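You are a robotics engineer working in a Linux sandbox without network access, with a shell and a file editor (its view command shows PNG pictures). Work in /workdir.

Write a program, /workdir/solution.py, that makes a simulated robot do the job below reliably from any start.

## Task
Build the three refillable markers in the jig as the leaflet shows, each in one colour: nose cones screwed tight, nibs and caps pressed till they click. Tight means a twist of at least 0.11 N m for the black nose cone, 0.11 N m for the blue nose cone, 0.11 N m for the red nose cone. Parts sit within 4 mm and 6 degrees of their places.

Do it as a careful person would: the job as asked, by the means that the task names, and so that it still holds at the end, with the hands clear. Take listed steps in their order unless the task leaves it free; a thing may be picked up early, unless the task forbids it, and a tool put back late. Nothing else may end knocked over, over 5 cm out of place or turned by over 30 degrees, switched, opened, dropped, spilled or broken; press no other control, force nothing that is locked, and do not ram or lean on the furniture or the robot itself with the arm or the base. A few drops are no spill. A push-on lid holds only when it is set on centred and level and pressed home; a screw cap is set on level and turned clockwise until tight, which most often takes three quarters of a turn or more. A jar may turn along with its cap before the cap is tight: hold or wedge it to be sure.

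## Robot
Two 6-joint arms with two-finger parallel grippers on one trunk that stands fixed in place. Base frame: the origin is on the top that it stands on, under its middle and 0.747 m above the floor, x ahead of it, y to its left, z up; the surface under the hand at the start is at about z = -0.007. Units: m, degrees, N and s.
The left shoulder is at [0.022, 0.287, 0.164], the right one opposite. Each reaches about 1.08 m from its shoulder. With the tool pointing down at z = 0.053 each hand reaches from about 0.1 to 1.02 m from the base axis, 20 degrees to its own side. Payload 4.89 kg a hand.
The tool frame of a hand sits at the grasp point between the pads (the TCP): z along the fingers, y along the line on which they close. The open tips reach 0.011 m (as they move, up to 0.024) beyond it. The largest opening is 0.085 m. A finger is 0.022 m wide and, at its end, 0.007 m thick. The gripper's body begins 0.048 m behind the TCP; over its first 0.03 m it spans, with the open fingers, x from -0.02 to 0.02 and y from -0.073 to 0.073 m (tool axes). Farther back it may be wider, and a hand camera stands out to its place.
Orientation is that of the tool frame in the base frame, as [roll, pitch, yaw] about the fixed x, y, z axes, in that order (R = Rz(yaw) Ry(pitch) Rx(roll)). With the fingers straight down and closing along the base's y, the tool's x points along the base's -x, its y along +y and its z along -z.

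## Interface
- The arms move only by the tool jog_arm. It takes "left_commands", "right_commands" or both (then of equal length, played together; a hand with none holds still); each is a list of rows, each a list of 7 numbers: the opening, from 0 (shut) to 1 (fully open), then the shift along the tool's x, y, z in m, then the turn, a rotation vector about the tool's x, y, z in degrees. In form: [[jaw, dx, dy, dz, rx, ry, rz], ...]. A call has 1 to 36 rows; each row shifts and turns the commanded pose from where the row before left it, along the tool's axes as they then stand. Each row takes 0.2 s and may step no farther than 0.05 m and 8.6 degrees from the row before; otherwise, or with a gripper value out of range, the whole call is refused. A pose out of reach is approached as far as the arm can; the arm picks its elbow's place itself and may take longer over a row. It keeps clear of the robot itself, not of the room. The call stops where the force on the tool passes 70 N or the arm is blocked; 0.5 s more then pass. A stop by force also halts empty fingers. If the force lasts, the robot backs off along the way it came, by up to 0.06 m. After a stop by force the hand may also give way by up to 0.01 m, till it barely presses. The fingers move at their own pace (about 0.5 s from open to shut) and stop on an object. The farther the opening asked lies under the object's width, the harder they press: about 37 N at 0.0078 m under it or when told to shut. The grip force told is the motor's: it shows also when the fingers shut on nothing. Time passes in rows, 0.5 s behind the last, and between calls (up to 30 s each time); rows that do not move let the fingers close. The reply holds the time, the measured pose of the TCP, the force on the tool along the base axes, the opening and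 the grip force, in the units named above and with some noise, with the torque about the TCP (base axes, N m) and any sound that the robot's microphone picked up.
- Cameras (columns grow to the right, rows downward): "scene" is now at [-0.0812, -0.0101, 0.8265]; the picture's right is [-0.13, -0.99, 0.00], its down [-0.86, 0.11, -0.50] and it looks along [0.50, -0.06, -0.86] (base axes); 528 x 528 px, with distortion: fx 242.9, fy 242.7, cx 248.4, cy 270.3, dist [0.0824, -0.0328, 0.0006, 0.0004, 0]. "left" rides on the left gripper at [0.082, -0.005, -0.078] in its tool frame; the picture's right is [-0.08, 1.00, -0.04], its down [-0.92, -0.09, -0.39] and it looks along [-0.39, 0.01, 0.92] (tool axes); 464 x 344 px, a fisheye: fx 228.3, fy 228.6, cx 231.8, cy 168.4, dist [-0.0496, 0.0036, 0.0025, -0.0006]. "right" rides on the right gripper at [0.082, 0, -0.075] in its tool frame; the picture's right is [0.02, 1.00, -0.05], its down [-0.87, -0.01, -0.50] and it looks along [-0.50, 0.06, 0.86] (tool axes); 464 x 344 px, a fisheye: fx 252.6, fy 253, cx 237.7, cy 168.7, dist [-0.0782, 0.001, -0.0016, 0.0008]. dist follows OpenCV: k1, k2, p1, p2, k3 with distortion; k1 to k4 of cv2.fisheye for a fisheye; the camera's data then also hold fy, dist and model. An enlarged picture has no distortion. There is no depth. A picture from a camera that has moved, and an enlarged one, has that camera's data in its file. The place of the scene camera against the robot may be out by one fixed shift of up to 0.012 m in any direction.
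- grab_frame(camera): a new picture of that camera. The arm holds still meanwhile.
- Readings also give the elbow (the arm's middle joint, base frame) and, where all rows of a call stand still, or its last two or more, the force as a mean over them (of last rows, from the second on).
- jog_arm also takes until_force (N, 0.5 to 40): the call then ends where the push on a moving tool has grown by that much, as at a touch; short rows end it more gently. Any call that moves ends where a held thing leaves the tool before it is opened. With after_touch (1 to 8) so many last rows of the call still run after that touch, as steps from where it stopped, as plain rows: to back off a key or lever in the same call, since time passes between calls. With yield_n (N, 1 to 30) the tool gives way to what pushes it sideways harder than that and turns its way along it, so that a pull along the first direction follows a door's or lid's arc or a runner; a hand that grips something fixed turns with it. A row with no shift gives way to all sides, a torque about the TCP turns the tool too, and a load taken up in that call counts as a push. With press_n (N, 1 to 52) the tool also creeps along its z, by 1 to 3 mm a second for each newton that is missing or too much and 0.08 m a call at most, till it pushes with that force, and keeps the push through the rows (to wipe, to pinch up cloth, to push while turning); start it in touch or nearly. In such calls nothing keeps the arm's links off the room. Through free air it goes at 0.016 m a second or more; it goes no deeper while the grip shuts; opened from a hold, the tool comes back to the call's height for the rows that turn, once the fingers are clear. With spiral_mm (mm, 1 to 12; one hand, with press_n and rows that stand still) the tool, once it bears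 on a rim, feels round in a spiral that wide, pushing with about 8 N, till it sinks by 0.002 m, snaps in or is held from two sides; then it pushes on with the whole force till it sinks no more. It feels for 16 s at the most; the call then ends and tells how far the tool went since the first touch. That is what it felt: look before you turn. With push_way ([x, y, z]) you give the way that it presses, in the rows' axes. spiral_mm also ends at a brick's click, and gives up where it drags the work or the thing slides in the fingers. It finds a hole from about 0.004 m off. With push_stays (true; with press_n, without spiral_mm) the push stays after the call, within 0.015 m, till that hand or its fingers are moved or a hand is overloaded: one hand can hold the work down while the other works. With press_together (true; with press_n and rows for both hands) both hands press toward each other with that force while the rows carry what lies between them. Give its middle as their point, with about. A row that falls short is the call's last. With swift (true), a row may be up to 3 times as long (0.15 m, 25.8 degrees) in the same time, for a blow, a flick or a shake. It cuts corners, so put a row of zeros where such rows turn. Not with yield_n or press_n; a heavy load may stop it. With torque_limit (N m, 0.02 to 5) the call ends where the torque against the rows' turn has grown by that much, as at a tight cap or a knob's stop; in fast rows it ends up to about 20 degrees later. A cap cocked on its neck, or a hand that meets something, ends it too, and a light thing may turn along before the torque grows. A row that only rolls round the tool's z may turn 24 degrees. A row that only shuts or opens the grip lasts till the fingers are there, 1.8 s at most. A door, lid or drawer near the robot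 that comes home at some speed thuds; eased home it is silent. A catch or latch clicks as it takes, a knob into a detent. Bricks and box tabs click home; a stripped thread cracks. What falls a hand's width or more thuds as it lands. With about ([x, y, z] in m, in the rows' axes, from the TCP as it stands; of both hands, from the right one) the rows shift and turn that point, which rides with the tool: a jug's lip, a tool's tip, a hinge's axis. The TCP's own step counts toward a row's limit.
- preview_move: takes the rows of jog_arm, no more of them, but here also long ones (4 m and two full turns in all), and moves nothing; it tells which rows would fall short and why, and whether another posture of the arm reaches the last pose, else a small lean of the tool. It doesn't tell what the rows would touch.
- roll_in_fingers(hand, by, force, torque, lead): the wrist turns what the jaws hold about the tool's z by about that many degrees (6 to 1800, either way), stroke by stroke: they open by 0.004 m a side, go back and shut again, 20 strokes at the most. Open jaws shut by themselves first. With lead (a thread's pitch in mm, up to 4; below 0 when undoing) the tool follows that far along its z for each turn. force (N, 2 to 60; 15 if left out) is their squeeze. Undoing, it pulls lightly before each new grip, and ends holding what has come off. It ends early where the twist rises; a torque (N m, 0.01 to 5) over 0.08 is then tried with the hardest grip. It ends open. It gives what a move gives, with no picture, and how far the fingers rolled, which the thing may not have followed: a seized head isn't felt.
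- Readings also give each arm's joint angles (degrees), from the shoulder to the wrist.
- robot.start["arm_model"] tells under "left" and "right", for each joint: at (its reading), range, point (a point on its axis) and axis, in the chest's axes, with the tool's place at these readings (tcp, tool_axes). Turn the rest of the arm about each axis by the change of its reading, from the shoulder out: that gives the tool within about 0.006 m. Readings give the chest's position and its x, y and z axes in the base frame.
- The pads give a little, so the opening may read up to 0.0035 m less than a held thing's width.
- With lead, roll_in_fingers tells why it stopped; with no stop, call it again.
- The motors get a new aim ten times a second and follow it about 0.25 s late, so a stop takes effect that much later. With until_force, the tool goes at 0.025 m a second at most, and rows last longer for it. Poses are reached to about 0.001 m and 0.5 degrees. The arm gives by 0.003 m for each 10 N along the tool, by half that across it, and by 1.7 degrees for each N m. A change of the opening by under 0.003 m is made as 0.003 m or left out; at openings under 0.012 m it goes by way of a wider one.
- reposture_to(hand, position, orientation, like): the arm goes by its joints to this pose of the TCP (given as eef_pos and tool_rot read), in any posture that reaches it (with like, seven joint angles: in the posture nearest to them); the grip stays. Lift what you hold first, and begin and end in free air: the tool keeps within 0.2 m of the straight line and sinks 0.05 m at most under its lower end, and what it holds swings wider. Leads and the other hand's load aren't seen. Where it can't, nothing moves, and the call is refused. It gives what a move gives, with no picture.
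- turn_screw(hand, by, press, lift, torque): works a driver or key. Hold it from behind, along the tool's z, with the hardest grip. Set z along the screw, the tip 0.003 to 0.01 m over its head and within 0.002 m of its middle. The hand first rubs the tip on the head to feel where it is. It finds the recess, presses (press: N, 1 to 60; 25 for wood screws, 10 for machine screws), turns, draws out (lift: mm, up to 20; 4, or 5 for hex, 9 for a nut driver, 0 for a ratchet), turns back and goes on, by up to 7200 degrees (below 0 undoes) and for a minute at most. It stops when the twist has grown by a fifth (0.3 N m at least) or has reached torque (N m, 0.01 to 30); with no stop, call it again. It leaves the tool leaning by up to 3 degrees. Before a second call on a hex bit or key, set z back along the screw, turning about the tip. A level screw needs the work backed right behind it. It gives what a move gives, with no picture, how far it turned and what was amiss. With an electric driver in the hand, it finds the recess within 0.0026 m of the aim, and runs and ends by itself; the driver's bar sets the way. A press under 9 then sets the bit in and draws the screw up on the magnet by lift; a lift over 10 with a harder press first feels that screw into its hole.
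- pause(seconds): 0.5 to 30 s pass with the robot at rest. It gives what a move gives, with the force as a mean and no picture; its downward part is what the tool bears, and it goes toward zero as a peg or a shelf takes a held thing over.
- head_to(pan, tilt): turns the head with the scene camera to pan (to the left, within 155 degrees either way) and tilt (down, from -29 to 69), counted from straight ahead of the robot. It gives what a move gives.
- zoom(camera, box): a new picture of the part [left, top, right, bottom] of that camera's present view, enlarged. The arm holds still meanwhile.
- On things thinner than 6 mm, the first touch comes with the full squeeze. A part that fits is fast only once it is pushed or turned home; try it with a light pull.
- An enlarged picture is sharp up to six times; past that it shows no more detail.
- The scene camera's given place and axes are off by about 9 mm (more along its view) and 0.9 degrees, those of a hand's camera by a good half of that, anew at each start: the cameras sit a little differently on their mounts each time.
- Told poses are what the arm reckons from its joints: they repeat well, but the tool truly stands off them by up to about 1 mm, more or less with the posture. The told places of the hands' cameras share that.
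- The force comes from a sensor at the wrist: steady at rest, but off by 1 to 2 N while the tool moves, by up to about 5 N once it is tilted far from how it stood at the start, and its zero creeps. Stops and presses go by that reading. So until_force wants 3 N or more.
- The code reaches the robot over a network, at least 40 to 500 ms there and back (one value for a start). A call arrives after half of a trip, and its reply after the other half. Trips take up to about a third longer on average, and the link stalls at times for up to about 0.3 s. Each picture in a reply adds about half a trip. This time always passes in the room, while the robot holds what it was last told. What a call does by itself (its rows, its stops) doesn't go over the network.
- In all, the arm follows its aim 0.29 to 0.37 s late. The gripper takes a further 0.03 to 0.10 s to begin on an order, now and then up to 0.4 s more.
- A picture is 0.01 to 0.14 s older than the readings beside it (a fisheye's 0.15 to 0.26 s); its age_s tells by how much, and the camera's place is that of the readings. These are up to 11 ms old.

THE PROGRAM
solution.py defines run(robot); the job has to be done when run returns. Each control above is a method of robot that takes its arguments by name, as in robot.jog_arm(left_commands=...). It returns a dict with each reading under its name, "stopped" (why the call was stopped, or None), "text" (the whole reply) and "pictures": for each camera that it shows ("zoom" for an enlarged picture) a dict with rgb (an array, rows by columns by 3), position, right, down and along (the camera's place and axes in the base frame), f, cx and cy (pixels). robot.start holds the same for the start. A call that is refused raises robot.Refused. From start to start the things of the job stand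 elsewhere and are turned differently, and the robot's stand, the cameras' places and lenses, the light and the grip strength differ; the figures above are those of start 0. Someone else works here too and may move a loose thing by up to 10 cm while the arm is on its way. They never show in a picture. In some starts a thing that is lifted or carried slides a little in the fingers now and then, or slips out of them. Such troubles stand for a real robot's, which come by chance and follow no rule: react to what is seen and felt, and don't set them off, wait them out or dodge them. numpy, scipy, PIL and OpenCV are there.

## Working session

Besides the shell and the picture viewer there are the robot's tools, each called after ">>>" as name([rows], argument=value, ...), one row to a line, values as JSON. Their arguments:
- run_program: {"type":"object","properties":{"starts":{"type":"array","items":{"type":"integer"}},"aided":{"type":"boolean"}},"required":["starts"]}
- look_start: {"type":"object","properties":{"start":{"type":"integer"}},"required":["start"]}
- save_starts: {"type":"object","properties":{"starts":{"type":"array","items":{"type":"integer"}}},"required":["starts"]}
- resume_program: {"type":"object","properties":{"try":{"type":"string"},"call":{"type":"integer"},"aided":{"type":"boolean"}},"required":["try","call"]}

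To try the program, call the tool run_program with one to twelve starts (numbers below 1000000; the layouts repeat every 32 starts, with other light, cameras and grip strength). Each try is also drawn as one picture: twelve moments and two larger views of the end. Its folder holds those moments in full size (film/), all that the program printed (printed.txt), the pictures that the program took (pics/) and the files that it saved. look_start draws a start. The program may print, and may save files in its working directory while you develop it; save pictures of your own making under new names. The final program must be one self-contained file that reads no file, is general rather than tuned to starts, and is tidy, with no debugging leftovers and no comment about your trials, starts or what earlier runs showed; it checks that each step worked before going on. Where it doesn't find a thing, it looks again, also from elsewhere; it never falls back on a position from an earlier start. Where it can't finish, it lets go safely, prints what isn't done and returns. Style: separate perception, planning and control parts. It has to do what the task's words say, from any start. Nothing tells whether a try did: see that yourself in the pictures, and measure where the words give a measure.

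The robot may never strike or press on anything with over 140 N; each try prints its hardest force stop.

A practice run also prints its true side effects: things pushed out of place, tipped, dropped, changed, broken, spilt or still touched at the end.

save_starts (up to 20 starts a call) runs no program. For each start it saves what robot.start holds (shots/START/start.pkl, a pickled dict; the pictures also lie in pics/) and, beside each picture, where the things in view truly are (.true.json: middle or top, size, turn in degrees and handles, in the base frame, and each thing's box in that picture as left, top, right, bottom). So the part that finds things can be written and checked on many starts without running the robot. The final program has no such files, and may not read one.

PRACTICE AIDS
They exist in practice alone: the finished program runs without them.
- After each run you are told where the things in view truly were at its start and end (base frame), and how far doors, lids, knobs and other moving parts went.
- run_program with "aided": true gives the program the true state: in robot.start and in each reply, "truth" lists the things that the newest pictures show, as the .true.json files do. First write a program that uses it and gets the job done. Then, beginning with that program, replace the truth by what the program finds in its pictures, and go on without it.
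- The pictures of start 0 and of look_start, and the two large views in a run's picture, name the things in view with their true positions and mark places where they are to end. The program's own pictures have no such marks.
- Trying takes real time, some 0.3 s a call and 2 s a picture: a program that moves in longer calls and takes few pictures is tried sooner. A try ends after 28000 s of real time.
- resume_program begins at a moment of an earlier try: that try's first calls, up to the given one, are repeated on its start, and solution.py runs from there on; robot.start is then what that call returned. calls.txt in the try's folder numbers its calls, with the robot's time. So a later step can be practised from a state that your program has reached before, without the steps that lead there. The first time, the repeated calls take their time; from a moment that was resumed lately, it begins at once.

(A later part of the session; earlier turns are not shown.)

```bash
cd /workdir && cat src/b1_pictures.py src/b2_fit.py
```

```text
# ======================================================================================
# Perception
# ======================================================================================

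def frame_of(data):
    axes = np.column_stack([data["right"], data["down"], data["along"]])
    return pose(data["position"], Rotation.from_matrix(axes).as_matrix())


@dataclass(eq=False)
class Picture:
    """An enlarged picture of what is near `focus`. `carrier` is the pose of the hand that carries the camera."""
    rgb: np.ndarray
    frame: np.ndarray
    f: float
    middle: np.ndarray
    focus: np.ndarray
    carrier: np.ndarray
    blockers: list

    @property
    def place(self):
        return self.frame[:3, 3]

    def corrected(self, fix):
        """The picture with its camera moved by `fix`, a pose in the carrier's frame."""
        return replace(self, frame=self.carrier @ fix @ np.linalg.inv(self.carrier) @ self.frame)

    def project(self, points):
        p = (np.asarray(points) - self.place) @ self.frame[:3, :3]
        return self.middle + self.f * p[..., :2] / np.maximum(p[..., 2:], 1e-3)

    def ray(self, pixels):
        p = (np.asarray(pixels, float) - self.middle) / self.f
        return unit(np.concatenate([p, np.ones_like(p[..., :1])], -1) @ self.frame[:3, :3].T)

    def on_level(self, pixels, height):
        ray = self.ray(pixels)
        return self.place + ray * (height - self.place[2]) / np.minimum(ray[..., 2:], -1e-3)

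    def pixel_size(self, point):
        return (point - self.place) @ self.frame[:3, 2] / self.f

    def sample(self, pixels):
        p = np.asarray(pixels, np.float32)
        p = p.reshape(-1, p.shape[-2], 2)
        colours = cv2.remap(self.rgb, p[..., 0], p[..., 1], cv2.INTER_LINEAR, borderMode=cv2.BORDER_REPLICATE)
        return colours.reshape(np.shape(pixels)[:-1] + (3,))

    def passes(self, solid, point, radius):
        """Whether the solid may hide anything within a radius of a point."""
        return replace(solid, skin=solid.skin + radius).blocks(self.place, point[None])[0]

    def narrowed(self, point, radius):
        return replace(self, blockers=[solid for solid in self.blockers if self.passes(solid, point, radius)])

    def shows(self, points, solids=()):
        """Whether each point is in the picture, and hidden neither by the robot nor by the solids."""
        points = np.asarray(points)
        flat = points.reshape(-1, 3)
        pixels = self.project(flat)
        seen = ((pixels > 2) & (pixels < np.array(self.rgb.shape[1::-1]) - 3)).all(1)
        for solid in itertools.chain(self.blockers, solids):
            seen[seen] = ~solid.blocks(self.place, flat[seen])
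        return seen.reshape(points.shape[:-1])


def tint(rgb, colour):
    """How much colours (..., 3) look like the given one; it falls by about 1 across a part's outline."""
    r, g, b = np.moveaxis(rgb + 8, -1, 0)
    if colour == "black":
        greenness = np.clip(np.log(g * g / (r * b)), -0.6, 0.6)  # a shadow on the board stays green
        return -np.log(np.maximum(np.maximum(r, g), b)) - 1.2 * greenness
    if colour == "yellow":
        return 1.6 * (np.minimum(r, g) - b) / np.maximum(np.maximum(r, g), b)
    own, rest = (r, np.maximum(g, b)) if colour == "red" else (b, np.maximum(r, g))
    return 1.6 * (own - rest) / np.maximum(own, rest)


def disc(diameter):
    return cv2.getStructuringElement(cv2.MORPH_ELLIPSE, (int(diameter) | 1,) * 2)


@lru_cache(maxsize=12)
def colour_masks(picture):
    """For each colour of the markers, the pixels that have it."""
    size = picture.pixel_size(picture.focus)
    tints = {c: tint(picture.rgb, c) for c in ("blue", "red", "yellow")}
    green = picture.rgb[..., 1]
    small = cv2.resize(green, None, fx=size / 0.003, fy=size / 0.003, interpolation=cv2.INTER_AREA)
    ground = cv2.resize(ndimage.percentile_filter(small, 65, size=25), green.shape[::-1])
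    masks = {"black": (green < 0.52 * ground) & (np.maximum.reduce(list(tints.values())) < 0.45),
             "blue": tints["blue"] > 0.55, "red": tints["red"] > 0.55}
    return {c: cv2.morphologyEx(m.astype(np.uint8), cv2.MORPH_OPEN, disc(0.002 / size)) for c, m in masks.items()}


def blobs(mask, least):
    """(middle, area, outline) of each patch of at least so many pixels."""
    for contour in cv2.findContours(mask, cv2.RETR_EXTERNAL, cv2.CHAIN_APPROX_NONE)[0]:
        m = cv2.moments(contour)
        if m["m00"] >= max(least, 1):
            yield np.array([m["m10"], m["m01"]]) / m["m00"], m["m00"], contour[:, 0]


CONTRASTS = np.array([(0.6, 0.6, 0.6), (-1.2, 2.4, -1.2), (1.2, 0, -1.2)]).T  # what sets a grey thing off


def hulls(part, picture):
    """The outline of each convex piece of a part, as points on the part and as pixels."""
    around = turn(part.axis, np.arange(0, 360, 10)) @ axes_about(part.axis)[:, 0]
    heights, radii = part.profile.T
    rings = part.at(heights)[:, None] + radii[:, None, None] * around
    for piece in CONVEX_PIECES.get(part.kind, [slice(None)]):
        points = rings[piece].reshape(-1, 3)
        pixels = picture.project(points)
        order = cv2.convexHull(pixels.astype(np.float32), returnPoints=False)[:, 0]
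        yield points[order], pixels[order]


def outline(part, picture):
    """Points on a part's outline, their outward normals in the picture, and whether the part is coloured there."""
    pieces, found = list(hulls(part, picture)), []
    sides = [np.roll(pixels, -1, 0) - pixels for _, pixels in pieces]
    normals = [unit(side[:, ::-1] * [1, -1]) for side in sides]
    for i, (points, pixels) in enumerate(pieces):
        way = np.r_[0, np.cumsum(norm(sides[i]))]
        at = (np.arange(56) + 0.5) / 56 * way[-1]
        k = np.clip(np.searchsorted(way, at) - 1, 0, len(points) - 1)
        share = (at - way[k]) / np.maximum(way[k + 1] - way[k], 1e-9)
        spread = points[k] + share[:, None] * (np.roll(points, -1, 0) - points)[k]
        outer = np.ones(len(k), bool)
        for j in set(range(len(pieces))) - {i}:
            outer &= np.sum((picture.project(spread)[:, None] - pieces[j][1]) * normals[j], -1).max(1) > 0.5
        found.append((spread[outer], normals[i][k][outer], np.full(outer.sum(), part.kind != "barrel" or i == 0)))
    return [np.concatenate(column) for column in zip(*found)]


def find_edges(part, picture, reach, solids):
    """Seeks the true edge near each visible outline point: the points, normals, offsets (pixels) and strengths."""
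    points, normals, coloured = outline(part, picture)
    size = picture.pixel_size(part.centre)
    toward = unit(picture.place - part.centre) * 0.002
    outward = normals @ picture.frame[:3, :2].T * 0.001
    seen = picture.shows(np.stack([points + toward + outward, points + toward - outward]), solids).all(0)
    points, normals, coloured = points[seen], normals[seen], coloured[seen]
    if not seen.any():
        return points, normals, np.zeros(0), np.zeros(0)
    reach = max(reach / size, 1.0)
    steps = np.arange(-np.ceil(2 * reach) - 3, np.ceil(2 * reach) + 3.1, 0.5)
    colours = picture.sample(picture.project(points)[:, None] + steps[:, None] * normals[:, None])
    fall_of = lambda values: ndimage.gaussian_filter1d(values[:, :-6] - values[:, 6:], 1.0, axis=1)
    fall = fall_of(tint(colours, part.colour))
    fall[~coloured] = norm(fall_of(np.log(colours[~coloured] + 8) @ CONTRASTS))
    steps, rows = steps[3:-3], np.arange(len(points))
    peaks = (fall >= np.roll(fall, 1, 1)) & (fall >= np.roll(fall, -1, 1))
    merit = np.clip(fall, 0, 0.6) * peaks * np.exp(-0.5 * (steps / reach) ** 2)
    k = merit[:, 1:-1].argmax(1) + 1
    before, peak, after = fall[rows, k - 1], fall[rows, k], fall[rows, k + 1]
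    offsets = steps[k] + 0.25 * np.clip((after - before) / np.maximum(2 * peak - before - after, 1e-6), -1, 1)
    return points, normals, offsets, np.clip((peak - 0.05) / 0.33, 0, 1) * peaks[rows, k]


def freedom(shift, degrees, axes=np.eye(3)):
    """How far a thing may be from where it is expected: along and about each of the axes."""
    return np.block([[axes * shift, np.zeros((3, 3))], [np.zeros((3, 3)), axes * np.radians(degrees)]])


@dataclass
class Fit:
    """`motion` takes the parts to where the pictures show them; `match` is the share of outline found there."""
    motion: np.ndarray
    match: float
    count: int


def fit_outlines(parts, pictures, free, reach=0.003, solids=()):
    """Moves the parts, as one body, onto their edges in the pictures, trusting the last picture most."""
    about = np.mean([part.centre for part in parts], 0)
    span = max(norm(part.centre - about) + part.length / 2 + part.radius for part in parts)
    solids = [solid for solid in solids if any(picture.passes(solid, about, span + 0.01) for picture in pictures)]
    pictures = [picture.narrowed(about, span + 0.01) for picture in pictures]
    z = np.zeros(6 + 3 * len(pictures))  # the motion, then each picture's own shift and the swelling of its edges
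    for width in [*np.geomspace(reach, 0.0005, 7), 0.0005, 0.0004]:
        motion = nudge(free @ z[:6], about)
        moved = [part.moved(motion) for part in parts]
        rows, misses, strengths, sizes = [], [], [], []
        for part in moved:
            hiding = [*solids, *solids_of(other for other in moved if other is not part)]
            for i, picture in enumerate(pictures):
                own = slice(6 + 3 * i, 9 + 3 * i)
                points, normals, offsets, strength = find_edges(part, picture, width, hiding)
                size = picture.pixel_size(part.centre)
                slope = np.sum(normals * (picture.project(points) - picture.middle), 1) / picture.f
                across = np.column_stack([normals, -slope]) @ picture.frame[:3, :3].T
                across *= (size / picture.pixel_size(points))[:, None]
                row = np.zeros((len(points), len(z)))
                row[:, :6] = np.hstack([across, np.cross(points - apply(motion, about), across)]) @ free
                row[:, own] = np.column_stack([normals * (0.00005 if picture is pictures[-1] else 0.0002 + size),
                                               np.full(len(points), 0.00005 + 0.5 * size)])
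                rows.append(row)
                misses.append(offsets * size - row[:, own] @ z[own])
                strengths.append(strength)
                sizes.append(np.full(len(points), size))
        rows, misses, strengths, sizes = (np.concatenate(v) for v in (rows, misses, strengths, sizes))
        if len(rows) < 12:
            return Fit(np.eye(4), 0.0, len(rows))
        step, noise = np.zeros(len(z)), 0.0001 + 0.6 * sizes
        for _ in range(3):
            weights = strengths / (noise ** 2 + width ** 2 / 4 + (misses - rows @ step) ** 2)
            step = np.linalg.solve((rows.T * weights) @ rows + np.eye(len(z)), (rows.T * weights) @ misses - z)
        z += step
    match = np.mean(strengths * np.exp(-0.5 * ((misses - rows @ step) / (noise + 0.0001)) ** 2))
    return Fit(nudge(free @ z[:6], about), match, len(rows))


def find_dots(picture, level):
    """The jig's three colour dots, in a row, as seen at the given height; None if they don't show."""
    spots = []
    for colour, mask in colour_masks(picture).items():
        spots.append([])
        for middle, _, contour in blobs(mask, 12):
            dot = Part("dot", colour, 1.0, picture.on_level(middle, level), UP)
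            radii = norm(picture.on_level(contour, level) - dot.foot)
            if 0.55 < radii.mean() / dot.radius < 1.25 and radii.std() < 0.2 * radii.mean():
                spots[-1].append(replace(dot, scale=radii.mean() / dot.radius))
    rows = [row for three in itertools.product(*spots) for row in itertools.permutations(three)
            if 0.78 < norm(row[2].foot - row[0].foot) / (2 * Jig.PITCH) < 1.2]
    bend = lambda row: norm(row[0].foot + row[2].foot - 2 * row[1].foot)
    if not rows or min(map(bend, rows)) > 0.008:
        return None
    free = freedom((0.003, 0.003, 0), 0)
    return [dot.moved(fit_outlines([dot], [picture], free, 0.0015).motion) for dot in min(rows, key=bend)]


def sighting(picture, dots, fix):
    return picture.corrected(np.linalg.inv(fix)), {dot.colour: picture.project(dot.foot) for dot in dots}


def calibrate(sightings, jig, doubt, camera_place):
    """From sightings of the dots, (uncorrected picture, {colour: pixel}), finds the camera's fix and the jig.

    `doubt` is how far the given jig may be off. The arm's own error in each posture is solved for as well.
    """
    def unpack(z):
        fix = nudge(z[:6] * np.repeat([0.007, 0.012], 3), camera_place)
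        motion = nudge(np.r_[z[6:9], 0, 0, 3 * z[9]] * doubt, jig.frame[:3, 3])
        return fix, replace(jig.moved(motion), scale=jig.scale + 3 * doubt * z[10])

    def misses(z):
        fix, moved = unpack(z)
        found = [z]
        for (picture, pixels), slip in zip(sightings, 0.0003 * z[11:].reshape(-1, 3)):
            picture = picture.corrected(fix)
            found += [(picture.project(dot.foot + slip) - pixels[dot.colour]) / 0.2 for dot in moved.dots]
        return np.concatenate(found)

    z = least_squares(misses, np.zeros(11 + 3 * len(sightings)), method="lm").x
    return unpack(z)
```

```bash
cd /workdir && cat src/c1_routes.py src/c2_plans.py
```

```text
# ======================================================================================
# Planning
# ======================================================================================

POSTURE_METRIC = np.array([1, 1, 1, 0.004, 0.004, 0.002])  # metres that the hand sweeps for each unit
TRAVEL_GAP = 0.015
RANDOM = np.random.default_rng(1)


@dataclass
class Space:
    """The room that one arm has, with its fingers at one opening, maybe holding a part (tool frame)."""
    arm: ArmModel
    solids: list
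    opening: float
    held: Part = None
    whim: float = 0.0  # how much chance has a say in plans, so that what has failed is not just repeated

    def finger_gap(self, tools):
        return self._gap(tools, hand_balls(round(self.opening * 1000))[0])

    def held_gap(self, tools):
        points = self.held.surface()
        return self._gap(tools, np.column_stack([points, np.zeros(len(points))]))

    def body_gap(self, postures):
        """The room to spare for the arm and the hand's body; below 0 also if a joint is at its limit."""
        tools, ends, slack = self.arm.solve(postures)
        gap = np.where(slack < 0, -1.0, 1.0)
        fine = slack >= 0
        if fine.any():
            tools, ends = tools[fine], ends[fine]
            body = hand_balls(round(self.opening * 1000))[1]
            hand = np.vstack([body[-11:], [(0, 0, 0, 0.03 + self.opening / 2), (0, 0, -0.06, 0.07)]])
            wrist, wrist_radii = self.arm.link_balls(ends, (5, 6, 7))
            gap[fine] = np.minimum.reduce([
                self._gap(tools, body) - 0.002,
                gap_to(self.solids, wrist, wrist_radii) - 0.008,
                gap_to(self.solids, *self.arm.link_balls(ends, (1,))) - 0.004,
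                gap_to(self.solids, *self.arm.link_balls(ends, (2, 3, 4))) - 0.008,
                self.arm.self_gap(ends, self._placed(tools, hand), hand[:, 3], (0, 1, 2, 3, 4)) - 0.01,
                self.arm.self_gap(ends, wrist, wrist_radii, (0, 1, 2)) - 0.005])
        return gap

    def gap(self, postures):
        gap = self.body_gap(postures)
        if (gap >= 0).any():
            tools = self.arm.solve(postures)[0]
            gap = np.minimum(gap, self.finger_gap(tools))
            if self.held is not None:
                gap = np.minimum(gap, self.held_gap(tools))
        return gap

    def gap_at(self, tools):
        return self.gap(self.arm.posture(tools))

    @staticmethod
    def _placed(tools, balls):
        return balls[:, :3] @ tools[:, :3, :3].transpose(0, 2, 1) + tools[:, None, :3, 3]

    def _gap(self, tools, balls):
        return gap_to(self.solids, self._placed(np.reshape(tools, (-1, 4, 4)), balls), balls[:, 3])


def posture_distance(a, b):
    return norm((a - b) * POSTURE_METRIC)


def find_route(space, start, goal):
    """Postures that lead from one tool pose to another without touching anything, or None."""
    start, goal = space.arm.posture([start, goal])
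    end_gaps = space.gap([start, goal])
    if end_gaps[1] < -0.001:
        return None

    def free(a, b, wanted=TRAVEL_GAP):
        path = np.linspace(a, b, int(posture_distance(a, b) / 0.012) + 2)
        needed = np.full(len(path), wanted)
        for end, gap in zip((start, goal), end_gaps):
            away = posture_distance(path, end)
            eased = min(gap, gap / 2) - 0.001 + 0.1 * away if gap > -0.5 else np.where(away < 0.08, -2, wanted)
            needed = np.minimum(needed, eased)
        return all((space.gap(path[i::4]) >= needed[i::4]).all() for i in (1, 3, 2, 0) if i < len(path))

    def raised(posture, height):
        return np.r_[posture[:2], max(posture[2], height), posture[3:]]

    for height in (0, 0.12, 0.17, 0.22, 0.28, 0.36):
        route = [start, raised(start, height), raised(goal, height), goal]
        if all(free(route[i], route[i + 1]) for i in (1, 0, 2)):
            return route
    for wanted in (TRAVEL_GAP, TRAVEL_GAP / 3):
        route = grow_trees(start, goal, lambda a, b: free(a, b, wanted))
        if route:
            return route
    return None


def grow_trees(start, goal, free):
    """Two random trees of postures grow toward each other; the route found is then cut short."""
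    low = np.minimum(start, goal) - [0.12, 0.15, 0.02, 30, 30, 40]
    high = np.maximum(start, goal) + [0.15, 0.15, 0.2, 30, 30, 40]
    trees = [[[start]], [[goal]]]
    for attempt in range(300):
        tree, other = trees[attempt % 2], trees[1 - attempt % 2]
        aim = RANDOM.uniform(low, high)
        branch = min(tree, key=lambda b: posture_distance(b[-1], aim))
        share = min(1, RANDOM.uniform(0.03, 0.25) / posture_distance(branch[-1], aim))
        new = branch[-1] + share * (aim - branch[-1])
        if not free(branch[-1], new):
            continue
        tree.append(branch + [new])
        twig = min(other, key=lambda b: posture_distance(b[-1], new))
        if free(new, twig[-1]):
            route = (tree[-1] + twig[::-1])[::-1 if attempt % 2 else 1]
            short = [0]
            while short[-1] < len(route) - 1:
                at = short[-1]
                short.append(next(i for i in range(len(route) - 1, at, -1) if i == at + 1 or free(route[at], route[i])))
            return [route[i] for i in short]
    return None


def ease(space, tools, start, rise, gap):
    """The cost of each pose for the arm and the hand's body: little room, a joint near its limit, a long way."""
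    postures = space.arm.posture(tools)
    gaps, slack = space.body_gap(postures), space.arm.solve(postures)[2]
    fine = gaps > gap
    if rise and fine.any():
        gaps[fine] = np.minimum(gaps[fine], space.gap(postures[fine] + np.r_[UP * rise, 0, 0, 0]) + gap)
    costs = np.clip(1 - gaps / 0.015, 0, 1) + np.clip(1 - slack / 15, 0, 1) + 0.6 * posture_distance(postures, start)
    return np.where(gaps > gap, costs + space.whim * RANDOM.random(len(costs)), np.inf)


def view_pose(mount, point, heading, tilt, distance, off=25):
    """The tool pose from which the hand's camera sees a point, `off` degrees from the fingers' way toward them."""
    axes = tool_axes(heading, tilt)
    return pose(point - axes @ (mount[:3, 3] + turn(Y, -off) @ UP * distance), axes)


def apart(ways, taken):
    """The cost of looking from directions that are close to one already taken."""
    return np.clip(50 - angle_between(ways, taken), 0, None) / 15


def plan_view(space, mount, start, tools, costs, points, hiders, gap=0.012):
    """Of the given tool poses, the best one to see the points from: (cost, tool)."""
    cameras = tools @ mount
    off_view = angle_between(cameras[:, :3, 2], points.mean(0) - cameras[:, :3, 3]) > 30
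    costs = costs + 8 * off_view + posture_distance(space.arm.posture(tools), start) + space.whim * RANDOM.random(len(tools))
    costs[space.gap_at(tools) < gap] = np.inf
    best = (np.inf, None)
    for i in np.argsort(costs):
        if costs[i] >= best[0]:
            break
        eye = cameras[i, :3, 3]
        own = space.arm.link_solids(tools[i]) + [s for s in hand_solids(tools[i], space.opening) if s.name != "camera"]
        own += [] if space.held is None else space.held.moved(tools[i]).solids()
        hidden = np.any([solid.blocks(eye, points) for solid in hiders + own], 0).mean()
        best = min(best, (costs[i] + 8 * hidden, tools[i]), key=lambda view: view[0])
    return best


HOVER = 0.035
GRIP_DEPTH = 0.006  # how far the finger tips go past the point on the axis at which a part is held


@dataclass(frozen=True, eq=False)
class Grasp:
    tool: np.ndarray
    width: float  # of the part between the pads
    opening: float
    cost: float
    lay_at: np.ndarray = None  # where the tool lays the part down, if it is only to be moved


def grasps_at(part, point, along, across, width, cost, aside=0.0):
    """Grasps, wide and narrow, with the finger tips just clear of what the part rests on.

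    The point comes to lie between the pads, `aside` from their middle line.
    """
    axes = np.column_stack([np.cross(across, along), across, along])
    for margin in (0.006, 0.0035, 0.002):
        corner = PAD_HALF_WIDTH * abs(axes[2, 0]) + aside * axes[2, 0] + (width / 2 + margin + 0.0075) * abs(across[2])
        depth = min(GRIP_DEPTH, (point[2] - part.lowest - 0.0008 - corner) / max(-along[2], 0.1))
        if depth > 0.0005:
            place = point + axes @ [-aside, 0, depth - tip_reach(width)]
            yield Grasp(pose(place, axes), width, width + 2 * margin, cost + (aside / 0.0075) ** 4)


def side_grasps(part, holds, slants, asides=(0,)):
    """Grasps across a part. With a small slant the hand comes from its top end."""
    if abs(part.axis[2]) > 0.8:
        sides = [(0, side) for side in turn(part.axis, np.arange(0, 360, 20)) @ axes_about(part.axis)[:, 0]]
        slants = (0, 25) if part.axis[2] > 0 else (130, 120)
    else:
        sides = [(abs(lean) / 8, turn(part.axis, lean) @ axes_about(part.axis)[:, 1]) for lean in (0, 12, -12)]
    for (i, hold), (j, slant), (cost, side) in itertools.product(enumerate(holds), enumerate(slants), sides):
        point, across = part.at(hold * part.scale / 1000), np.cross(part.axis, side)
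        along = -turn(across, slant) @ part.axis
        for way, aside in itertools.product((1, -1), asides):
            camera_below = way < 0 < slant
            yield from grasps_at(part, point, along, way * across, 2 * part.radius,
                                 cost + 2 * i / len(holds) + 0.3 * j + 0.6 * camera_below, aside)


def end_grasps(part):
    """Grasps of a short, lying part by its ends; a slim one may also lie askew between the pads."""
    beside, above, _ = axes_about(part.axis).T
    section = np.vstack([part.at(part.profile[:, 0]) + way * part.profile[:, 1:] * beside for way in (1, -1)])
    for skew in (0, 12, -12, 24, -24, 36, -36) if part.kind == "nib" else (0,):
        across = turn(above, skew) @ part.axis
        ends = section[np.argsort(section @ across)[[0, -1]]] if skew else np.array([part.foot, part.top])
        width, spread = np.ptp(ends @ across), np.ptp(ends @ np.cross(above, across))
        asides = {way * max(0, aside - spread / 2) for aside in (0, 0.004, 0.0075, 0.009) for way in (1, -1)}
        for lean, aside, way in itertools.product((0, 6, -6, 14, -14, 25, -25, 40, -40), asides, (1, -1)):
            if spread * abs(np.sin(np.radians(lean))) < 0.004:
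                yield from grasps_at(part, ends.mean(0), -turn(across, lean) @ above, way * across, width,
                                     1 + abs(lean) / 30 + (skew / 24) ** 2, aside)


def any_grasps(part):
    """Grasps that will do to move a part elsewhere: anywhere across it, or by its ends."""
    length = PROFILES[part.kind][-1][0]
    holds = sorted(np.linspace(-1, {"cone": 27, "nib": 29, "barrel": 89}.get(part.kind, length), 8),
                   key=lambda hold: abs(hold - 0.45 * length))
    grasps = [*side_grasps(part, holds, (90, 78, 102, 65, 115))]
    if abs(part.axis[2]) < 0.35:
        steep = side_grasps(part, holds[:5], (65, 115, 55, 125, 45, 135), (0.0075, -0.0075))
        grasps += [*steep, *(end_grasps(part) if length < 50 else ())]
    return grasps


def ranked(space, part, grasps, start):
    """The grasps that there is room for, best first."""
    ground = [s for s in space.solids if s.name in ("table", "board") and s.centre[2] + s.half[2] < part.lowest + 0.003]
    things = [replace(s, skin=s.skin + np.clip(gap_to([s], part.surface()), -0.002, 0))  # nothing reaches into the part
              for s in space.solids if s not in ground]
    found = []
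    for opening in {round(grasp.opening, 3) for grasp in grasps}:
        some = [grasp for grasp in grasps if round(grasp.opening, 3) == opening]
        tools, room = np.array([grasp.tool for grasp in some]), replace(space, opening=opening)
        gaps = np.min([replace(room, solids=things).finger_gap([shifted(tool, UP * rise) for tool in tools])
                       for rise in (0, HOVER / 2)], 0)
        fine = np.flatnonzero((gaps > 0.0007) & (replace(room, solids=ground).finger_gap(tools) > -0.0005))
        for i, cost in zip(fine, ease(room, tools[fine], start, HOVER, 0.001) if len(fine) else ()):
            play = min(gaps[i], (some[i].opening - some[i].width) / 2, 0.005)
            found += [replace(some[i], cost=some[i].cost + cost + 4 * (1 - play / 0.005) ** 2)] * bool(cost < np.inf)
    return sorted(found, key=lambda grasp: grasp.cost)


def setting_poses(held, target):
    """The tool poses that bring a held part to the target, one for each turn about its axis."""
    turns = turn(target.axis, np.arange(0, 360, 10)) @ turn_onto(held.axis, target.axis)
    return np.array([pose(target.foot - axes @ held.foot, axes) for axes in turns])


def plan_setting(space, bench, held, start):
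    """How to hold a part as it goes into its marker: (cost, the tool pose with the part at the entry)."""
    step = STEPS[held.kind]
    entry, caught, seat = (setting_poses(held, bench.in_marker(held.kind, held.colour, height))
                           for height in (step.entry, step.caught - 2, step.seat))
    space = replace(space, opening=2 * held.radius + 0.01, held=None)
    costs = np.where(space.finger_gap(caught) > 0.001, 0, np.inf)
    deepest = caught if held.kind == "cartridge" else seat
    costs += ease(space, deepest, start, entry[0, 2, 3] - deepest[0, 2, 3] + 0.025, 0.003)
    return costs.min(), entry[costs.argmin()]


def plan_building(space, bench, part, start):
    """The best grasp with which the arm can put a loose part into its marker, or None."""
    step, best, tried = STEPS[part.kind], None, set()
    for grasp in ranked(space, part, list(side_grasps(part, step.holds, step.slants)), start):
        held = part.moved(np.linalg.inv(grasp.tool))
        manner = tuple(np.rint(np.r_[held.foot / 0.002, held.axis / 0.05]))
        if best is not None and grasp.cost > best.cost or held.axis[2] > 0.1 or manner in tried:
            continue
        tried.add(manner)
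        cost = grasp.cost + plan_setting(space, bench, held, space.arm.posture(grasp.tool))[0]
        if cost < (np.inf if best is None else best.cost):
            best = replace(grasp, cost=cost)
    return best


def laying_pose(held, target):
    """The tool pose that lays a held part down as the target lies, with the hand above it."""
    def axes(axis, above):
        across = unit(np.cross(axis, above))
        return np.column_stack([axis, across, np.cross(axis, across)])

    turned = axes(target.axis, UP) @ axes(held.axis, -UP).T
    return pose(target.foot - turned @ held.foot, turned)


def free_places(bench, part):
    """Places to lay a part down, best first: empty cradles, then open ground. Each comes as the ways to lie there."""
    others = solids_of(other for other in bench.loose.values() if other.name != part.name)
    if part.kind == "barrel":
        yield [way for way in racked(part.kind, part.colour, bench.board) if gap_to(others, way.surface()) > 0.01]
    spots = np.array([bench.board.point(x, y, 0) for x in range(-140, 101, 20) for y in range(-340, 341, 20)])
    room = gap_to(bench.hiders([part]) + bench.cloths, spots[:, None] + UP * 0.01, part.length / 2, 0.04)
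    costs = norm(spots - part.centre) + 0.5 * norm(spots - bench.jig.frame[:3, 3]) - 15 * room
    costs[room < 0.012] = np.inf
    for _ in range(6):
        if costs.min() < np.inf:
            spot = spots[costs.argmin()]
            costs[norm(spots - spot) < 0.07] = np.inf
            yield [part.placed(spot + UP * part.radius, direction(heading)) for heading in range(0, 360, 30)]


def plan_moving(space, bench, part, start, judge):
    """The best way to lay a part down in a better place, or None. `judge` gives the cost of going on from there."""
    grasps, best = ranked(space, part, any_grasps(part), start), None
    for grasp in grasps[::max(1, len(grasps) // 4)]:
        held, room = part.moved(np.linalg.inv(grasp.tool)), replace(space, opening=grasp.opening)
        for targets in filter(None, free_places(bench, part)):
            tools = np.array([laying_pose(held, target) for target in targets])
            costs = grasp.cost + ease(room, tools, space.arm.posture(grasp.tool), HOVER, 0.004)
            costs[room.finger_gap(tools) < -0.0005] = np.inf
            for i in np.argsort(costs):
                least = np.inf if best is None else best.cost
                cost = costs[i] + judge(targets[i]) if costs[i] < least else np.inf
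                if cost < least:
                    best = replace(grasp, cost=cost, lay_at=tools[i])
            if best is not None and best.cost < grasp.cost + 3.5:
                break
        if best is not None:
            break
    return best


def brought_to(tool, held, target):
    """The pose nearest to `tool` with which the held part is where the target is."""
    axes = turn_onto(held.moved(tool).axis, target.axis) @ tool[:3, :3]
    return pose(target.foot - axes @ held.foot, axes)


def waiting_poses(entry):
    """Poses beside and above a marker's entry from which the camera may see past the held part, with their costs."""
    side = unit(entry[:3, 1] * [1, 1, 0])
    shifts = np.array([np.cross(UP, side) * ahead + side * aside + UP * up for ahead in (0, 0.035, -0.035, 0.065, -0.065)
                       for aside in (0, 0.04, -0.04) for up in (0.015, 0.035)])
    return np.array([shifted(entry, shift) for shift in shifts]), 8 * norm(shifts)


def free_depth(space, tool, most):
    """How far the fingers can go straight down from a pose without touching anything."""
    depths = np.arange(0, most, 0.001)
    touching = space.finger_gap([shifted(tool, -UP * depth) for depth in depths]) < 0.0005
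    return depths[max(touching.argmax() - 1, 0)] if touching.any() else most
```

```bash
cd /workdir && cat src/d_control.py src/e1_scout.py
```

```text
# ======================================================================================
# Control
# ======================================================================================

ROWS_PER_CALL = 36
STILL = (0, 0, 0, 0, 0, 0)
GIVE = 0.00033  # metres that the arm gives for each newton


class Camera:
    """A camera with its place on its carrier (`mount`) and the correction found for that (`fix`)."""

    def __init__(self, robot, name, data, carrier):
        self.robot, self.name, self.data = robot, name, data
        self.told_mount = np.linalg.inv(carrier) @ frame_of(data)
        self.fix = np.eye(4)

    @property
    def mount(self):
        return self.fix @ self.told_mount

    def enlarge(self, carrier, point, radius, blockers):
        """A picture of what lies within a radius of a point."""
        p = apply(np.linalg.inv(carrier @ self.mount), point)
        off = np.arctan2(norm(p[:2]), p[2])
        off = off if self.data["model"] == "fisheye" else np.tan(min(off, 1.3))
        middle = np.array([self.data["cx"], self.data["cy"]]) + self.data["f"] * off * unit(p[:2])
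        size = np.array(self.data["rgb"].shape[1::-1])
        half = np.clip(self.data["f"] * np.arctan(radius / norm(p)), size[0] / 12, size[1] / 2 - 1)
        middle = np.clip(middle, half, size - half)
        corners = [int(v) for v in np.r_[middle - half, middle + half]]
        data = self.robot.zoom(camera=self.name, box=corners)["pictures"]["zoom"]
        rgb = cv2.GaussianBlur(data["rgb"].astype(np.float32), (0, 0), 0.7)
        picture = Picture(rgb, frame_of(data), data["f"], np.array([data["cx"], data["cy"]]), point, carrier, blockers)
        return picture.corrected(self.fix)


class Arm:
    """Moves one arm and its fingers. `readings` is shared with the other arm and kept up to date."""

    def __init__(self, robot, hand, readings):
        self.robot, self.hand, self.readings = robot, hand, readings
        self.model = ArmModel(readings["arm_model"][hand], np.array(readings["chest position"]))
        self.camera = Camera(robot, hand, readings["pictures"][hand], self.tool)
        self.opening = min(self.width, FULL_OPENING)  # as asked of the fingers
        self.held = None  # the part in the fingers, in the tool frame
        self.clicks = 0  # heard while this arm moved

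    @property
    def tool(self):
        axes = Rotation.from_euler("xyz", self.readings[f"{self.hand}_tool_rot"], degrees=True).as_matrix()
        return pose(self.readings[f"{self.hand}_eef_pos"], axes)

    @property
    def width(self):
        return self.readings[f"{self.hand}_gripper_width"]

    @property
    def force(self):
        return np.array(self.readings[f"{self.hand}_ft_force"])

    @property
    def posture(self):
        return self.model.posture(self.tool)[0]

    @property
    def squeezes(self):
        """Whether there is something between the fingers that stops them."""
        return self.width > self.opening + 0.001 and self.readings[f"{self.hand}_finger_force"] > 5

    def solids(self, tool=None):
        tool = self.tool if tool is None else tool
        return self.model.link_solids(tool) + hand_solids(tool, min(self.width, FULL_OPENING))

    def jog(self, steps, **options):
        """Plays steps (shift and turn along the tool's axes); tells why they ended early, as the options ask."""
        rows = [[float(v) for v in (self.opening / FULL_OPENING, *step)] for step in steps]
        for first in range(0, len(rows), ROWS_PER_CALL):
            reply = self.robot.jog_arm(**{f"{self.hand}_commands": rows[first:first + ROWS_PER_CALL]}, **options)
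            self.readings.update(reply)
            self.clicks += any(sound in str(reply.get("heard")) for sound in ("snap", "click"))
            stopped = reply["stopped"]
            if stopped and (not options or "left the tool" in stopped or "its limit" in stopped):
                raise Trouble(stopped)
            if stopped:
                return stopped
        return ""

    def follow(self, tools, share=1):
        moves = [np.linalg.inv(a) @ b for a, b in zip([self.tool, *tools], tools)]
        self.jog([share * np.r_[m[:3, 3], Rotation.from_matrix(m[:3, :3]).as_rotvec(degrees=True)] for m in moves])

    def travel(self, route):
        """Follows a route of postures as fast as the rows allow, easing into its end."""
        postures = [route[0]]
        for a, b in zip(route, route[1:]):
            fine = self.model.solve(np.linspace(a, b, 41))[0]
            turned = Rotation.from_matrix(fine[:-1, :3, :3].transpose(0, 2, 1) @ fine[1:, :3, :3]).magnitude()
            count = int(np.ceil(max(norm((b - a)[:3]) / 0.035, 40 * np.degrees(turned.max()) / 7.5) - 1e-6))
            postures += list(np.linspace(a, b, count + 1)[1:]) + [b] * (count > 0)
        last = postures[max(len(postures) - 3, 0)]
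        postures = postures[1:-2] + [last + share * (route[-1] - last) for share in (0.75, 1, 1, 1)]
        self.follow(list(self.model.solve(np.array(postures))[0]))

    def settle(self, tool):
        """Goes to a pose close by, and takes out the error with which it is reached; small steps overshoot."""
        for _ in range(3):
            shift, degrees = distance_between(self.tool, tool)
            if shift > 0.0006 or degrees > 0.6:
                self.follow([tool, tool], 1 if shift > 0.0018 or degrees > 1.5 else 0.6)

    def rise(self, height, step=0.01, **options):
        count = int(np.clip(np.ceil(abs(height) / step), 1, ROWS_PER_CALL))
        return self.jog([(*self.tool[2, :3] * height / count, 0, 0, 0)] * count, **options)

    def lower(self, depth, force, step=0.002):
        """Goes straight down; tells whether it met that force on the way."""
        return depth > 0 and bool(self.rise(-depth, step, until_force=force))

    def bear_down(self, force, rows, **options):
        return self.jog([STILL] * rows, press_n=force, push_way=[-float(v) for v in self.tool[2, :3]], **options)

    def unload(self, free_force):
        """Rises just so far that the tool no longer presses; `free_force` is what it read in free air."""
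        for _ in range(4):
            push = self.force[2] - free_force[2]
            if push > 2.5:
                self.jog([(*self.tool[2, :3] * push * GIVE, 0, 0, 0), STILL])

    def set_fingers(self, opening):
        self.opening = float(np.clip(opening, 0, FULL_OPENING))
        self.jog([STILL, STILL])


class Cell:
    """Both arms at the bench. One works at a time; the other waits at its side."""
    PARKS = {"left": pose((0.24, 0.78, 0.4), tool_axes(50)), "right": pose((0.36, -0.47, 0.5), tool_axes(-20))}

    def __init__(self, robot):
        readings = dict(robot.start)
        self.robot = robot
        self.arms = {hand: Arm(robot, hand, readings) for hand in HANDS}
        self.bench = Bench([arm.model for arm in self.arms.values()])
        self.whim = 0.0

    def parked(self, arm):
        return distance_between(arm.tool, self.PARKS[arm.hand])[0] < 0.02

    def space(self, arm, without=(), other_parked=True):
        other = self.arms[OTHER[arm.hand]]
        solids = [replace(solid, skin=solid.skin + (0.02 if solid.name == "arm" else 0.04))
                  for solid in other.solids(self.PARKS[other.hand] if other_parked else None)]
        return Space(arm.model, self.bench.solids(without) + solids, min(arm.width, FULL_OPENING), arm.held, self.whim)

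    def _move(self, arm, tool, opening):
        space = self.space(arm, other_parked=False)
        route = find_route(replace(space, opening=max(space.opening, opening)), arm.tool, tool)
        if route is None and opening < space.opening and arm.held is None:
            arm.set_fingers(opening)
            space = self.space(arm, other_parked=False)
        if route is not None:
            arm.opening = opening
        route = route or find_route(space, arm.tool, tool)
        if route is None:
            raise Trouble(f"no free way for the {arm.hand} arm")
        arm.travel(route)
        shift, degrees = distance_between(arm.tool, tool)
        if shift > 0.015 or degrees > 5:
            raise Trouble(f"the {arm.hand} hand did not get to its place")
        if arm.opening != opening:
            arm.set_fingers(opening)

    def park(self, arm):
        if not self.parked(arm):
            self._move(arm, self.PARKS[arm.hand], FULL_OPENING)

    def go(self, arm, tool, opening=None):
        """Takes the tool to a pose, clear of everything known; empty fingers go to the opening on the way."""
        self.park(self.arms[OTHER[arm.hand]])
        self._move(arm, tool, arm.opening if opening is None else opening)

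    def clear_the_view(self):
        for arm in self.arms.values():
            arm.rise(max(0.4 - arm.tool[2, 3], 0), 0.03)
        for arm in self.arms.values():
            self.park(arm)

    def blockers(self):
        return [solid for arm in self.arms.values() for solid in arm.solids() if solid.name != "camera"]

    def picture(self, arm, point, radius):
        return arm.camera.enlarge(arm.tool, point, radius, self.blockers())


# ======================================================================================
# The job
# ======================================================================================

# Views of the jig that tell how a hand's camera sits: heading (inward), tilt and distance.
CALIBRATION_VIEWS = [(20, 0, 0.33), (-60, 15, 0.17), (-30, -20, 0.2), (60, 25, 0.17), (90, -20, 0.2),
                     (0, 30, 0.17), (140, 0, 0.2), (30, 0, 0.24)]
# Strips across the board (its y in millimetres) in which parts are looked for first, and the strips beside them.
STRIPS = {"right": (-130, -370), "left": (90, 290)}
OUTER_STRIPS = (-580, 520)


class Scout:
    """Takes the cameras to where they are needed, and keeps the bench up to date."""

    def __init__(self, cell):
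        self.cell, self.bench = cell, cell.bench
        self.last_seen = {}  # where each lost part was, by name
        self.dead_ends = []  # guesses that a closer look did not bear out

    def arms_for(self, point):
        """Both arms, first the one that is nearer to the point or at work already."""
        return sorted(self.cell.arms.values(), key=lambda arm: norm(point - arm.model.base) + 0.3 * self.cell.parked(arm))

    def take_view(self, arms, points, views, hiders=(), prefer=None):
        """Takes a camera to the best of the views (cost, heading, tilt, distance) of the points; returns its arm.

        `prefer` gives a further cost for each direction from the points to the camera.
        """
        middle, best = points.mean(0), (np.inf, None, None)
        for arm in arms:
            mount = arm.camera.mount
            tools = np.array([view_pose(mount, middle, *view[1:], 25 if view[3] < 0.3 else 15) for view in views])
            costs = np.array([view[0] for view in views], float) + 0.8 * (arm is not arms[0])
            if prefer is not None:
                costs += prefer(unit((tools @ mount)[:, :3, 3] - middle))
            cost, tool = plan_view(self.cell.space(arm), mount, arm.posture, tools, costs, points, list(hiders))
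            best = min(best, (cost, arm, tool), key=lambda view: view[0])
            if best[0] < 1.5:
                break
        cost, arm, tool = best
        if arm is None:
            raise Trouble("no camera gets to see the place")
        self.cell.go(arm, tool, FULL_OPENING)
        return arm

    def look_closely(self, points, radius, hiders, prefer):
        views = [(4 * (distance - 0.17), heading, tilt, distance) for heading in range(0, 360, 20)
                 for tilt in (35, 20, 5, -15) for distance in (0.17, 0.22, 0.29)]
        arm = self.take_view(self.arms_for(points.mean(0)), points, views, hiders + self.bench.cloths, prefer)
        return self.cell.picture(arm, points.mean(0), radius)

    def look_over(self, point, arms=None):
        """Two pictures from high above that show a strip of the table, from front to back."""
        views = [(3 * abs(np.cos(np.radians(heading))) + abs(tilt) / 30, heading, tilt, 0.45)
                 for heading in range(0, 360, 15) for tilt in (0, -15, 15, -30)]
        arm = self.take_view(arms or self.arms_for(point), point[None], views)
        return [self.cell.picture(arm, point + side * arm.tool[:3, 1], 0.17) for side in (-0.125, 0.125)]

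    def set_jig(self, jig):
        self.bench.jig, self.bench.board = jig, Board(jig.frame, jig.scale)

    def find_jig(self):
        """Finds the jig roughly, with the head's camera or else a hand's, and the leaflet that stands behind it."""
        cell, still = self.cell, np.eye(4)
        cell.robot.head_to(pan=-8, tilt=60)
        head = Camera(cell.robot, "scene", cell.robot.grab_frame(camera="scene")["pictures"]["scene"], still)
        aims = np.array([(0.35, -0.03, 0.04), (0.35, -0.18, 0.04), (0.35, 0.12, 0.04), (0.5, -0.03, 0.04)])
        pictures = itertools.chain((head.enlarge(still, aim, radius, []) for radius in (0.24, 0.17) for aim in aims),
                                   (picture for aim in aims for picture in self.look_over(aim)))
        dots = next(filter(None, (find_dots(picture, Jig.HEIGHT) for picture in pictures)), None)
        if dots is None:
            raise Trouble("the jig is nowhere to be seen")
        self.set_jig(Jig.under([dot.foot for dot in dots], [dot.colour for dot in dots]))
        board = self.bench.board
        self.bench.leaflet = [board.box("leaflet", (130, -110, 0), (400, 520, 300))]
        if self.bench.unseen:
            self.bench.unseen.append(board.box("unseen", (32, 168, 0), (66, 342, 115)))
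        return [head.enlarge(still, aim, radius, cell.blockers()) for aim, radius in
                ((dots[1].foot, 0.17), (board.point(130, 220, 100), 0.33))]

    def calibrate_hand(self, arm, doubt):
        """Looks at the jig from several sides, which tells both how the camera sits and where the jig is."""
        camera, rough, sightings = arm.camera, self.bench.jig, []
        for heading, tilt, distance in CALIBRATION_VIEWS:
            views = [(abs(off) / 30 + 2 * (1 - share) + 20 * more, heading * (1 if arm.hand == "right" else -1) + off,
                      tilt * share, distance + more) for off in range(-30, 31, 15) for share in (1, 0.5, 0) for more in (0, 0.04)]
            middle = self.bench.jig.dots[1].foot
            try:
                self.take_view([arm], middle[None], views)
            except Trouble:
                continue
            picture = self.cell.picture(arm, middle, 0.115)
            dots = find_dots(picture, middle[2])
            if dots:
                sightings.append(sighting(picture, dots, camera.fix))
                camera.fix, jig = calibrate(sightings, rough, doubt, camera.told_mount[:3, 3])
                self.set_jig(jig)
            if len(sightings) == 5:
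                return
        if len(sightings) < 3:
            raise Trouble(f"the {arm.hand} hand's camera does not see the jig")

    def place_leaflet(self, of_jig, of_leaflet):
        dots = find_dots(of_jig, self.bench.jig.dots[1].foot[2])
        if dots:
            fix = calibrate([sighting(of_jig, dots, np.eye(4))], self.bench.jig, 1e-5, of_jig.place)[0]
            of_leaflet = of_leaflet.corrected(fix)
        frame = find_leaflet(of_leaflet, self.bench.board)
        if frame is not None:
            self.bench.leaflet = [replace(solid, skin=0.002 if dots else 0.015) for solid in leaflet_solids(frame)]

    def jig_is_in_place(self):
        dots = self.bench.jig.dots
        points, hiders = np.vstack([dot.surface() for dot in dots]), self.bench.hiders(dots)
        picture = self.look_closely(points, 0.115, hiders, lambda ways: 3 * (1 - ways[:, 2]))
        fit = fit_outlines(dots, [picture], freedom((0.002, 0.002, 0), 0), 0.003, hiders)
        return fit.match > 0.5 and norm(fit.motion[:3, 3]) < 0.002

    def survey(self):
        """Finds the jig, the leaflet, the duster and as many of the loose parts as show from above."""
        bench, pictures, from_head = self.bench, [], None
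        if bench.unseen or not self.jig_is_in_place():
            self.cell.clear_the_view()
            from_head = self.find_jig()
        for hand, doubt in (("right", 0.02), ("left", 0.001)):
            arm = self.cell.arms[hand]
            if from_head:
                self.calibrate_hand(arm, doubt)
                self.place_leaflet(*from_head)
            pictures += [picture for y in STRIPS[hand] for picture in self.look_over(bench.board.point(20, y, 0), [arm])]
        bench.cloths, bench.loose, bench.unseen = find_cloths(pictures, bench.board), {}, []
        for kinds in (("barrel", "cartridge"), ("cone", "cap", "nib")):
            for colour in COLOURS:
                leads = self.leads(pictures, [kind for kind in kinds if kind not in bench.heights[colour]], colour)
                bench.loose.update({part.name: part for part in best_set(leads)})

    def leads(self, pictures, kinds, colour, doubted=()):
        """Where the pictures seem to show parts of these kinds: (score, part), best first.

        The places of known parts are left out, but for the doubted ones, which may have been mistaken.
        """
        board, hiders = self.bench.board, self.bench.hiders(doubted)
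        ways = [way for kind in kinds for way in racked(kind, colour, board)]
        found = [assess(way, [picture], resting_freedom(way), hiders, 0.004)
                 for way in ways for picture in pictures if picture.shows(way.centre)]
        found = [(score + 0.3, part) for score, part in found if score > 0.3]
        kinds = [kind for kind in kinds if not any(part.kind == kind and score > 0.75 for score, part in found)]
        found += [lead for picture in pictures if kinds for lead in search(picture, kinds, colour, board, hiders)]
        taken = [part for part in self.bench.parts() if part not in doubted]
        return sorted((lead for lead in found if not any(overlap(lead[1], part) for part in taken)), key=lambda f: -f[0])

    def inspect(self, part):
        """Looks at a loose part from two sides: (the part as it lies, the pictures), or None if it isn't there."""
        board, hiders, pictures = self.bench.board, self.bench.hiders([part]), []

        def prefer(ways):
            costs = 0.5 * (ways[:, 2] < 0.6) + sum(apart(ways, picture.place - part.centre) for picture in pictures)
            end_wanted = part.kind == "cap" and not any(facing(part, picture) > 0.45 for picture in pictures)
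            return costs + end_wanted * 6 * np.clip(0.55 - np.abs(ways @ part.axis), 0, 1)

        for least in (0.25, 0.45 - 0.04 * self.cell.whim):
            points = part.surface()
            pictures.append(self.look_closely(points[points[:, 2] > part.centre[2] - 0.003], 0.025 + part.length / 2, hiders, prefer))
            score, part = locate(part, pictures, board, hiders)
            if score < least:
                return None
        twin = {"cone": "cap", "cap": "cone"}.get(part.kind)
        if twin and locate(replace(part, kind=twin), pictures, board, hiders)[0] > score + 0.05:
            return None
        turned = part.kind == "cap" and wrong_way_round(part, max(pictures, key=lambda picture: facing(part, picture)))
        return flipped(part) if turned else part, pictures

    def lose(self, name, place):
        self.bench.loose.pop(name, None)
        self.last_seen[name] = np.r_[place[:2], self.bench.board.frame[2, 3]]

    def find(self, kind, colour):
        """Finds a loose part, where it was or else wherever it has got to: (part, close pictures of it)."""
        bench, name = self.bench, f"{colour} {kind}"
        for guess in self.guesses(kind, colour):
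            known = bench.loose
            bench.loose = {name: guess, **{part.name: part for part in known.values() if not overlap(part, guess)}}
            try:
                found = self.inspect(guess)
            except Trouble:
                found = None
            if found:
                bench.loose[name] = found[0]
                return found
            bench.loose = known
            self.dead_ends.append(guess)
        self.dead_ends = []
        raise Trouble(f"the {name} is nowhere to be seen")

    def guesses(self, kind, colour):
        bench, name = self.bench, f"{colour} {kind}"
        if name in bench.loose:
            known = bench.loose[name]
            self.lose(name, known.centre)
            yield known
        near = self.last_seen.get(name, bench.board.frame[:3, 3])
        strips = [bench.board.point(20, y, 0) for y in (*STRIPS["right"], *STRIPS["left"], *OUTER_STRIPS)]
        strips.sort(key=lambda point: norm(point - near))
        for point in [near, *strips, *(point + off for off in ([-0.14, 0.1, 0], [0.12, -0.06, 0]) for point in strips)]:
            try:
                pictures = self.look_over(point)
            except Trouble:
                continue
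            doubted = [part for part in bench.loose.values() if part.colour == colour]
            for score, guess in self.leads(pictures, [kind], colour, doubted):
                least = 0.65 if any(overlap(guess, part) for part in doubted) else 0.45
                if score > least and not any(end.name == name and overlap(end, guess) for end in self.dead_ends):
                    yield guess

    def confirm(self, arm, part, pictures):
        """A last look at a part from just above it; returns how it lies against what was thought."""
        board, hiders = self.bench.board, self.bench.hiders([part])
        picture = self.cell.picture(arm, part.centre, 0.015 + part.length / 2)
        free = freedom((0.0015, 0.0015, 0.0005), (0.5, 0.5, 2))
        motion = fit_outlines([part], pictures + [picture], free, 0.002, hiders).motion
        if fit_outlines([part.moved(motion)], [picture], free / 10, 0.0005, hiders).match < 0.5 - 0.1 * self.cell.whim:
            raise Trouble(f"the {part.name} is no longer where it was")
        return motion

    def see_held(self, arm):
        """Notes how the part sits in the fingers now, and makes sure that it is the right way round."""
        part, hiders = arm.held.moved(arm.tool), self.bench.hiders()
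        picture = self.cell.picture(arm, part.centre, 0.012 + part.length / 2)
        score, seen = fit_held(part, picture, arm.tool, hiders)
        if not arm.squeezes or score < 0.22 - 0.05 * self.cell.whim:
            raise Trouble("it does not sit well in the fingers")
        if (part.kind == "nib" and fit_held(flipped(part), picture, arm.tool, hiders)[0] > score + 0.1
                or part.kind == "cap" and facing(seen, picture) > 0.55 and wrong_way_round(seen, picture)):
            raise Trouble("it is the wrong way round in the fingers")
        arm.held = seen.moved(np.linalg.inv(arm.tool))

    def landmarks(self, colour):
        """What the next part of a marker is lined up with, points on it that should show, and what may hide it."""
        bench = self.bench
        marker, dots = bench.marker(colour), bench.jig.dots
        if not marker:
            return dots, dots[bench.jig.colours.index(colour)].surface() + UP * 0.001, bench.hiders(dots)
        if len(marker) == 1:
            mouth = replace(bench.in_marker("mouth", colour, MOUTH_HEIGHT), colour="black")
            return [mouth], mouth.surface(), bench.hiders(marker)
        points = marker[-1].surface()
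        return marker, points[points[:, 2] > marker[-1].top[2] - 0.03], bench.hiders(marker)

    def see_target(self, arm, colour):
        """Looks past the held part at the place where it is to go; returns how far to the side of the plan that is."""
        parts, points, hiders = self.landmarks(colour)
        picture = self.cell.picture(arm, points.mean(0), 0.045)
        across_view = freedom((0.001, 0.001, 0), 0, axes_about(unit(picture.place - points.mean(0))))
        fit = fit_outlines(parts, [picture], across_view, 0.002, hiders + arm.held.moved(arm.tool).solids())
        return fit.motion[:3, 3] * [1, 1, 0] * (fit.match > 0.45)

    def see_marker(self, colour):
        """Whether the last part of a marker shows on it, from two sides or else two more; notes how the marker leans."""
        bench, pictures = self.bench, []
        (*below, last), points, hiders = self.landmarks(colour)

        def prefer(ways):
            return 3 * np.abs(ways[:, 2] - 0.55) + sum(apart(ways, p.place - points.mean(0)) for p in pictures)

        for _ in range(2):
            for _ in range(2):
                pictures.append(self.look_closely(points, 0.055, hiders, prefer))
            fit = fit_outlines([last], pictures[-2:], freedom(0.0012, 0), 0.003, hiders + solids_of(below))
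            if fit.match > 0.6:
                bench.axes[colour] = unit(last.moved(fit.motion).top - bench.jig.floor(colour))
            if fit.match > 0.36:
                return True
        return False
```

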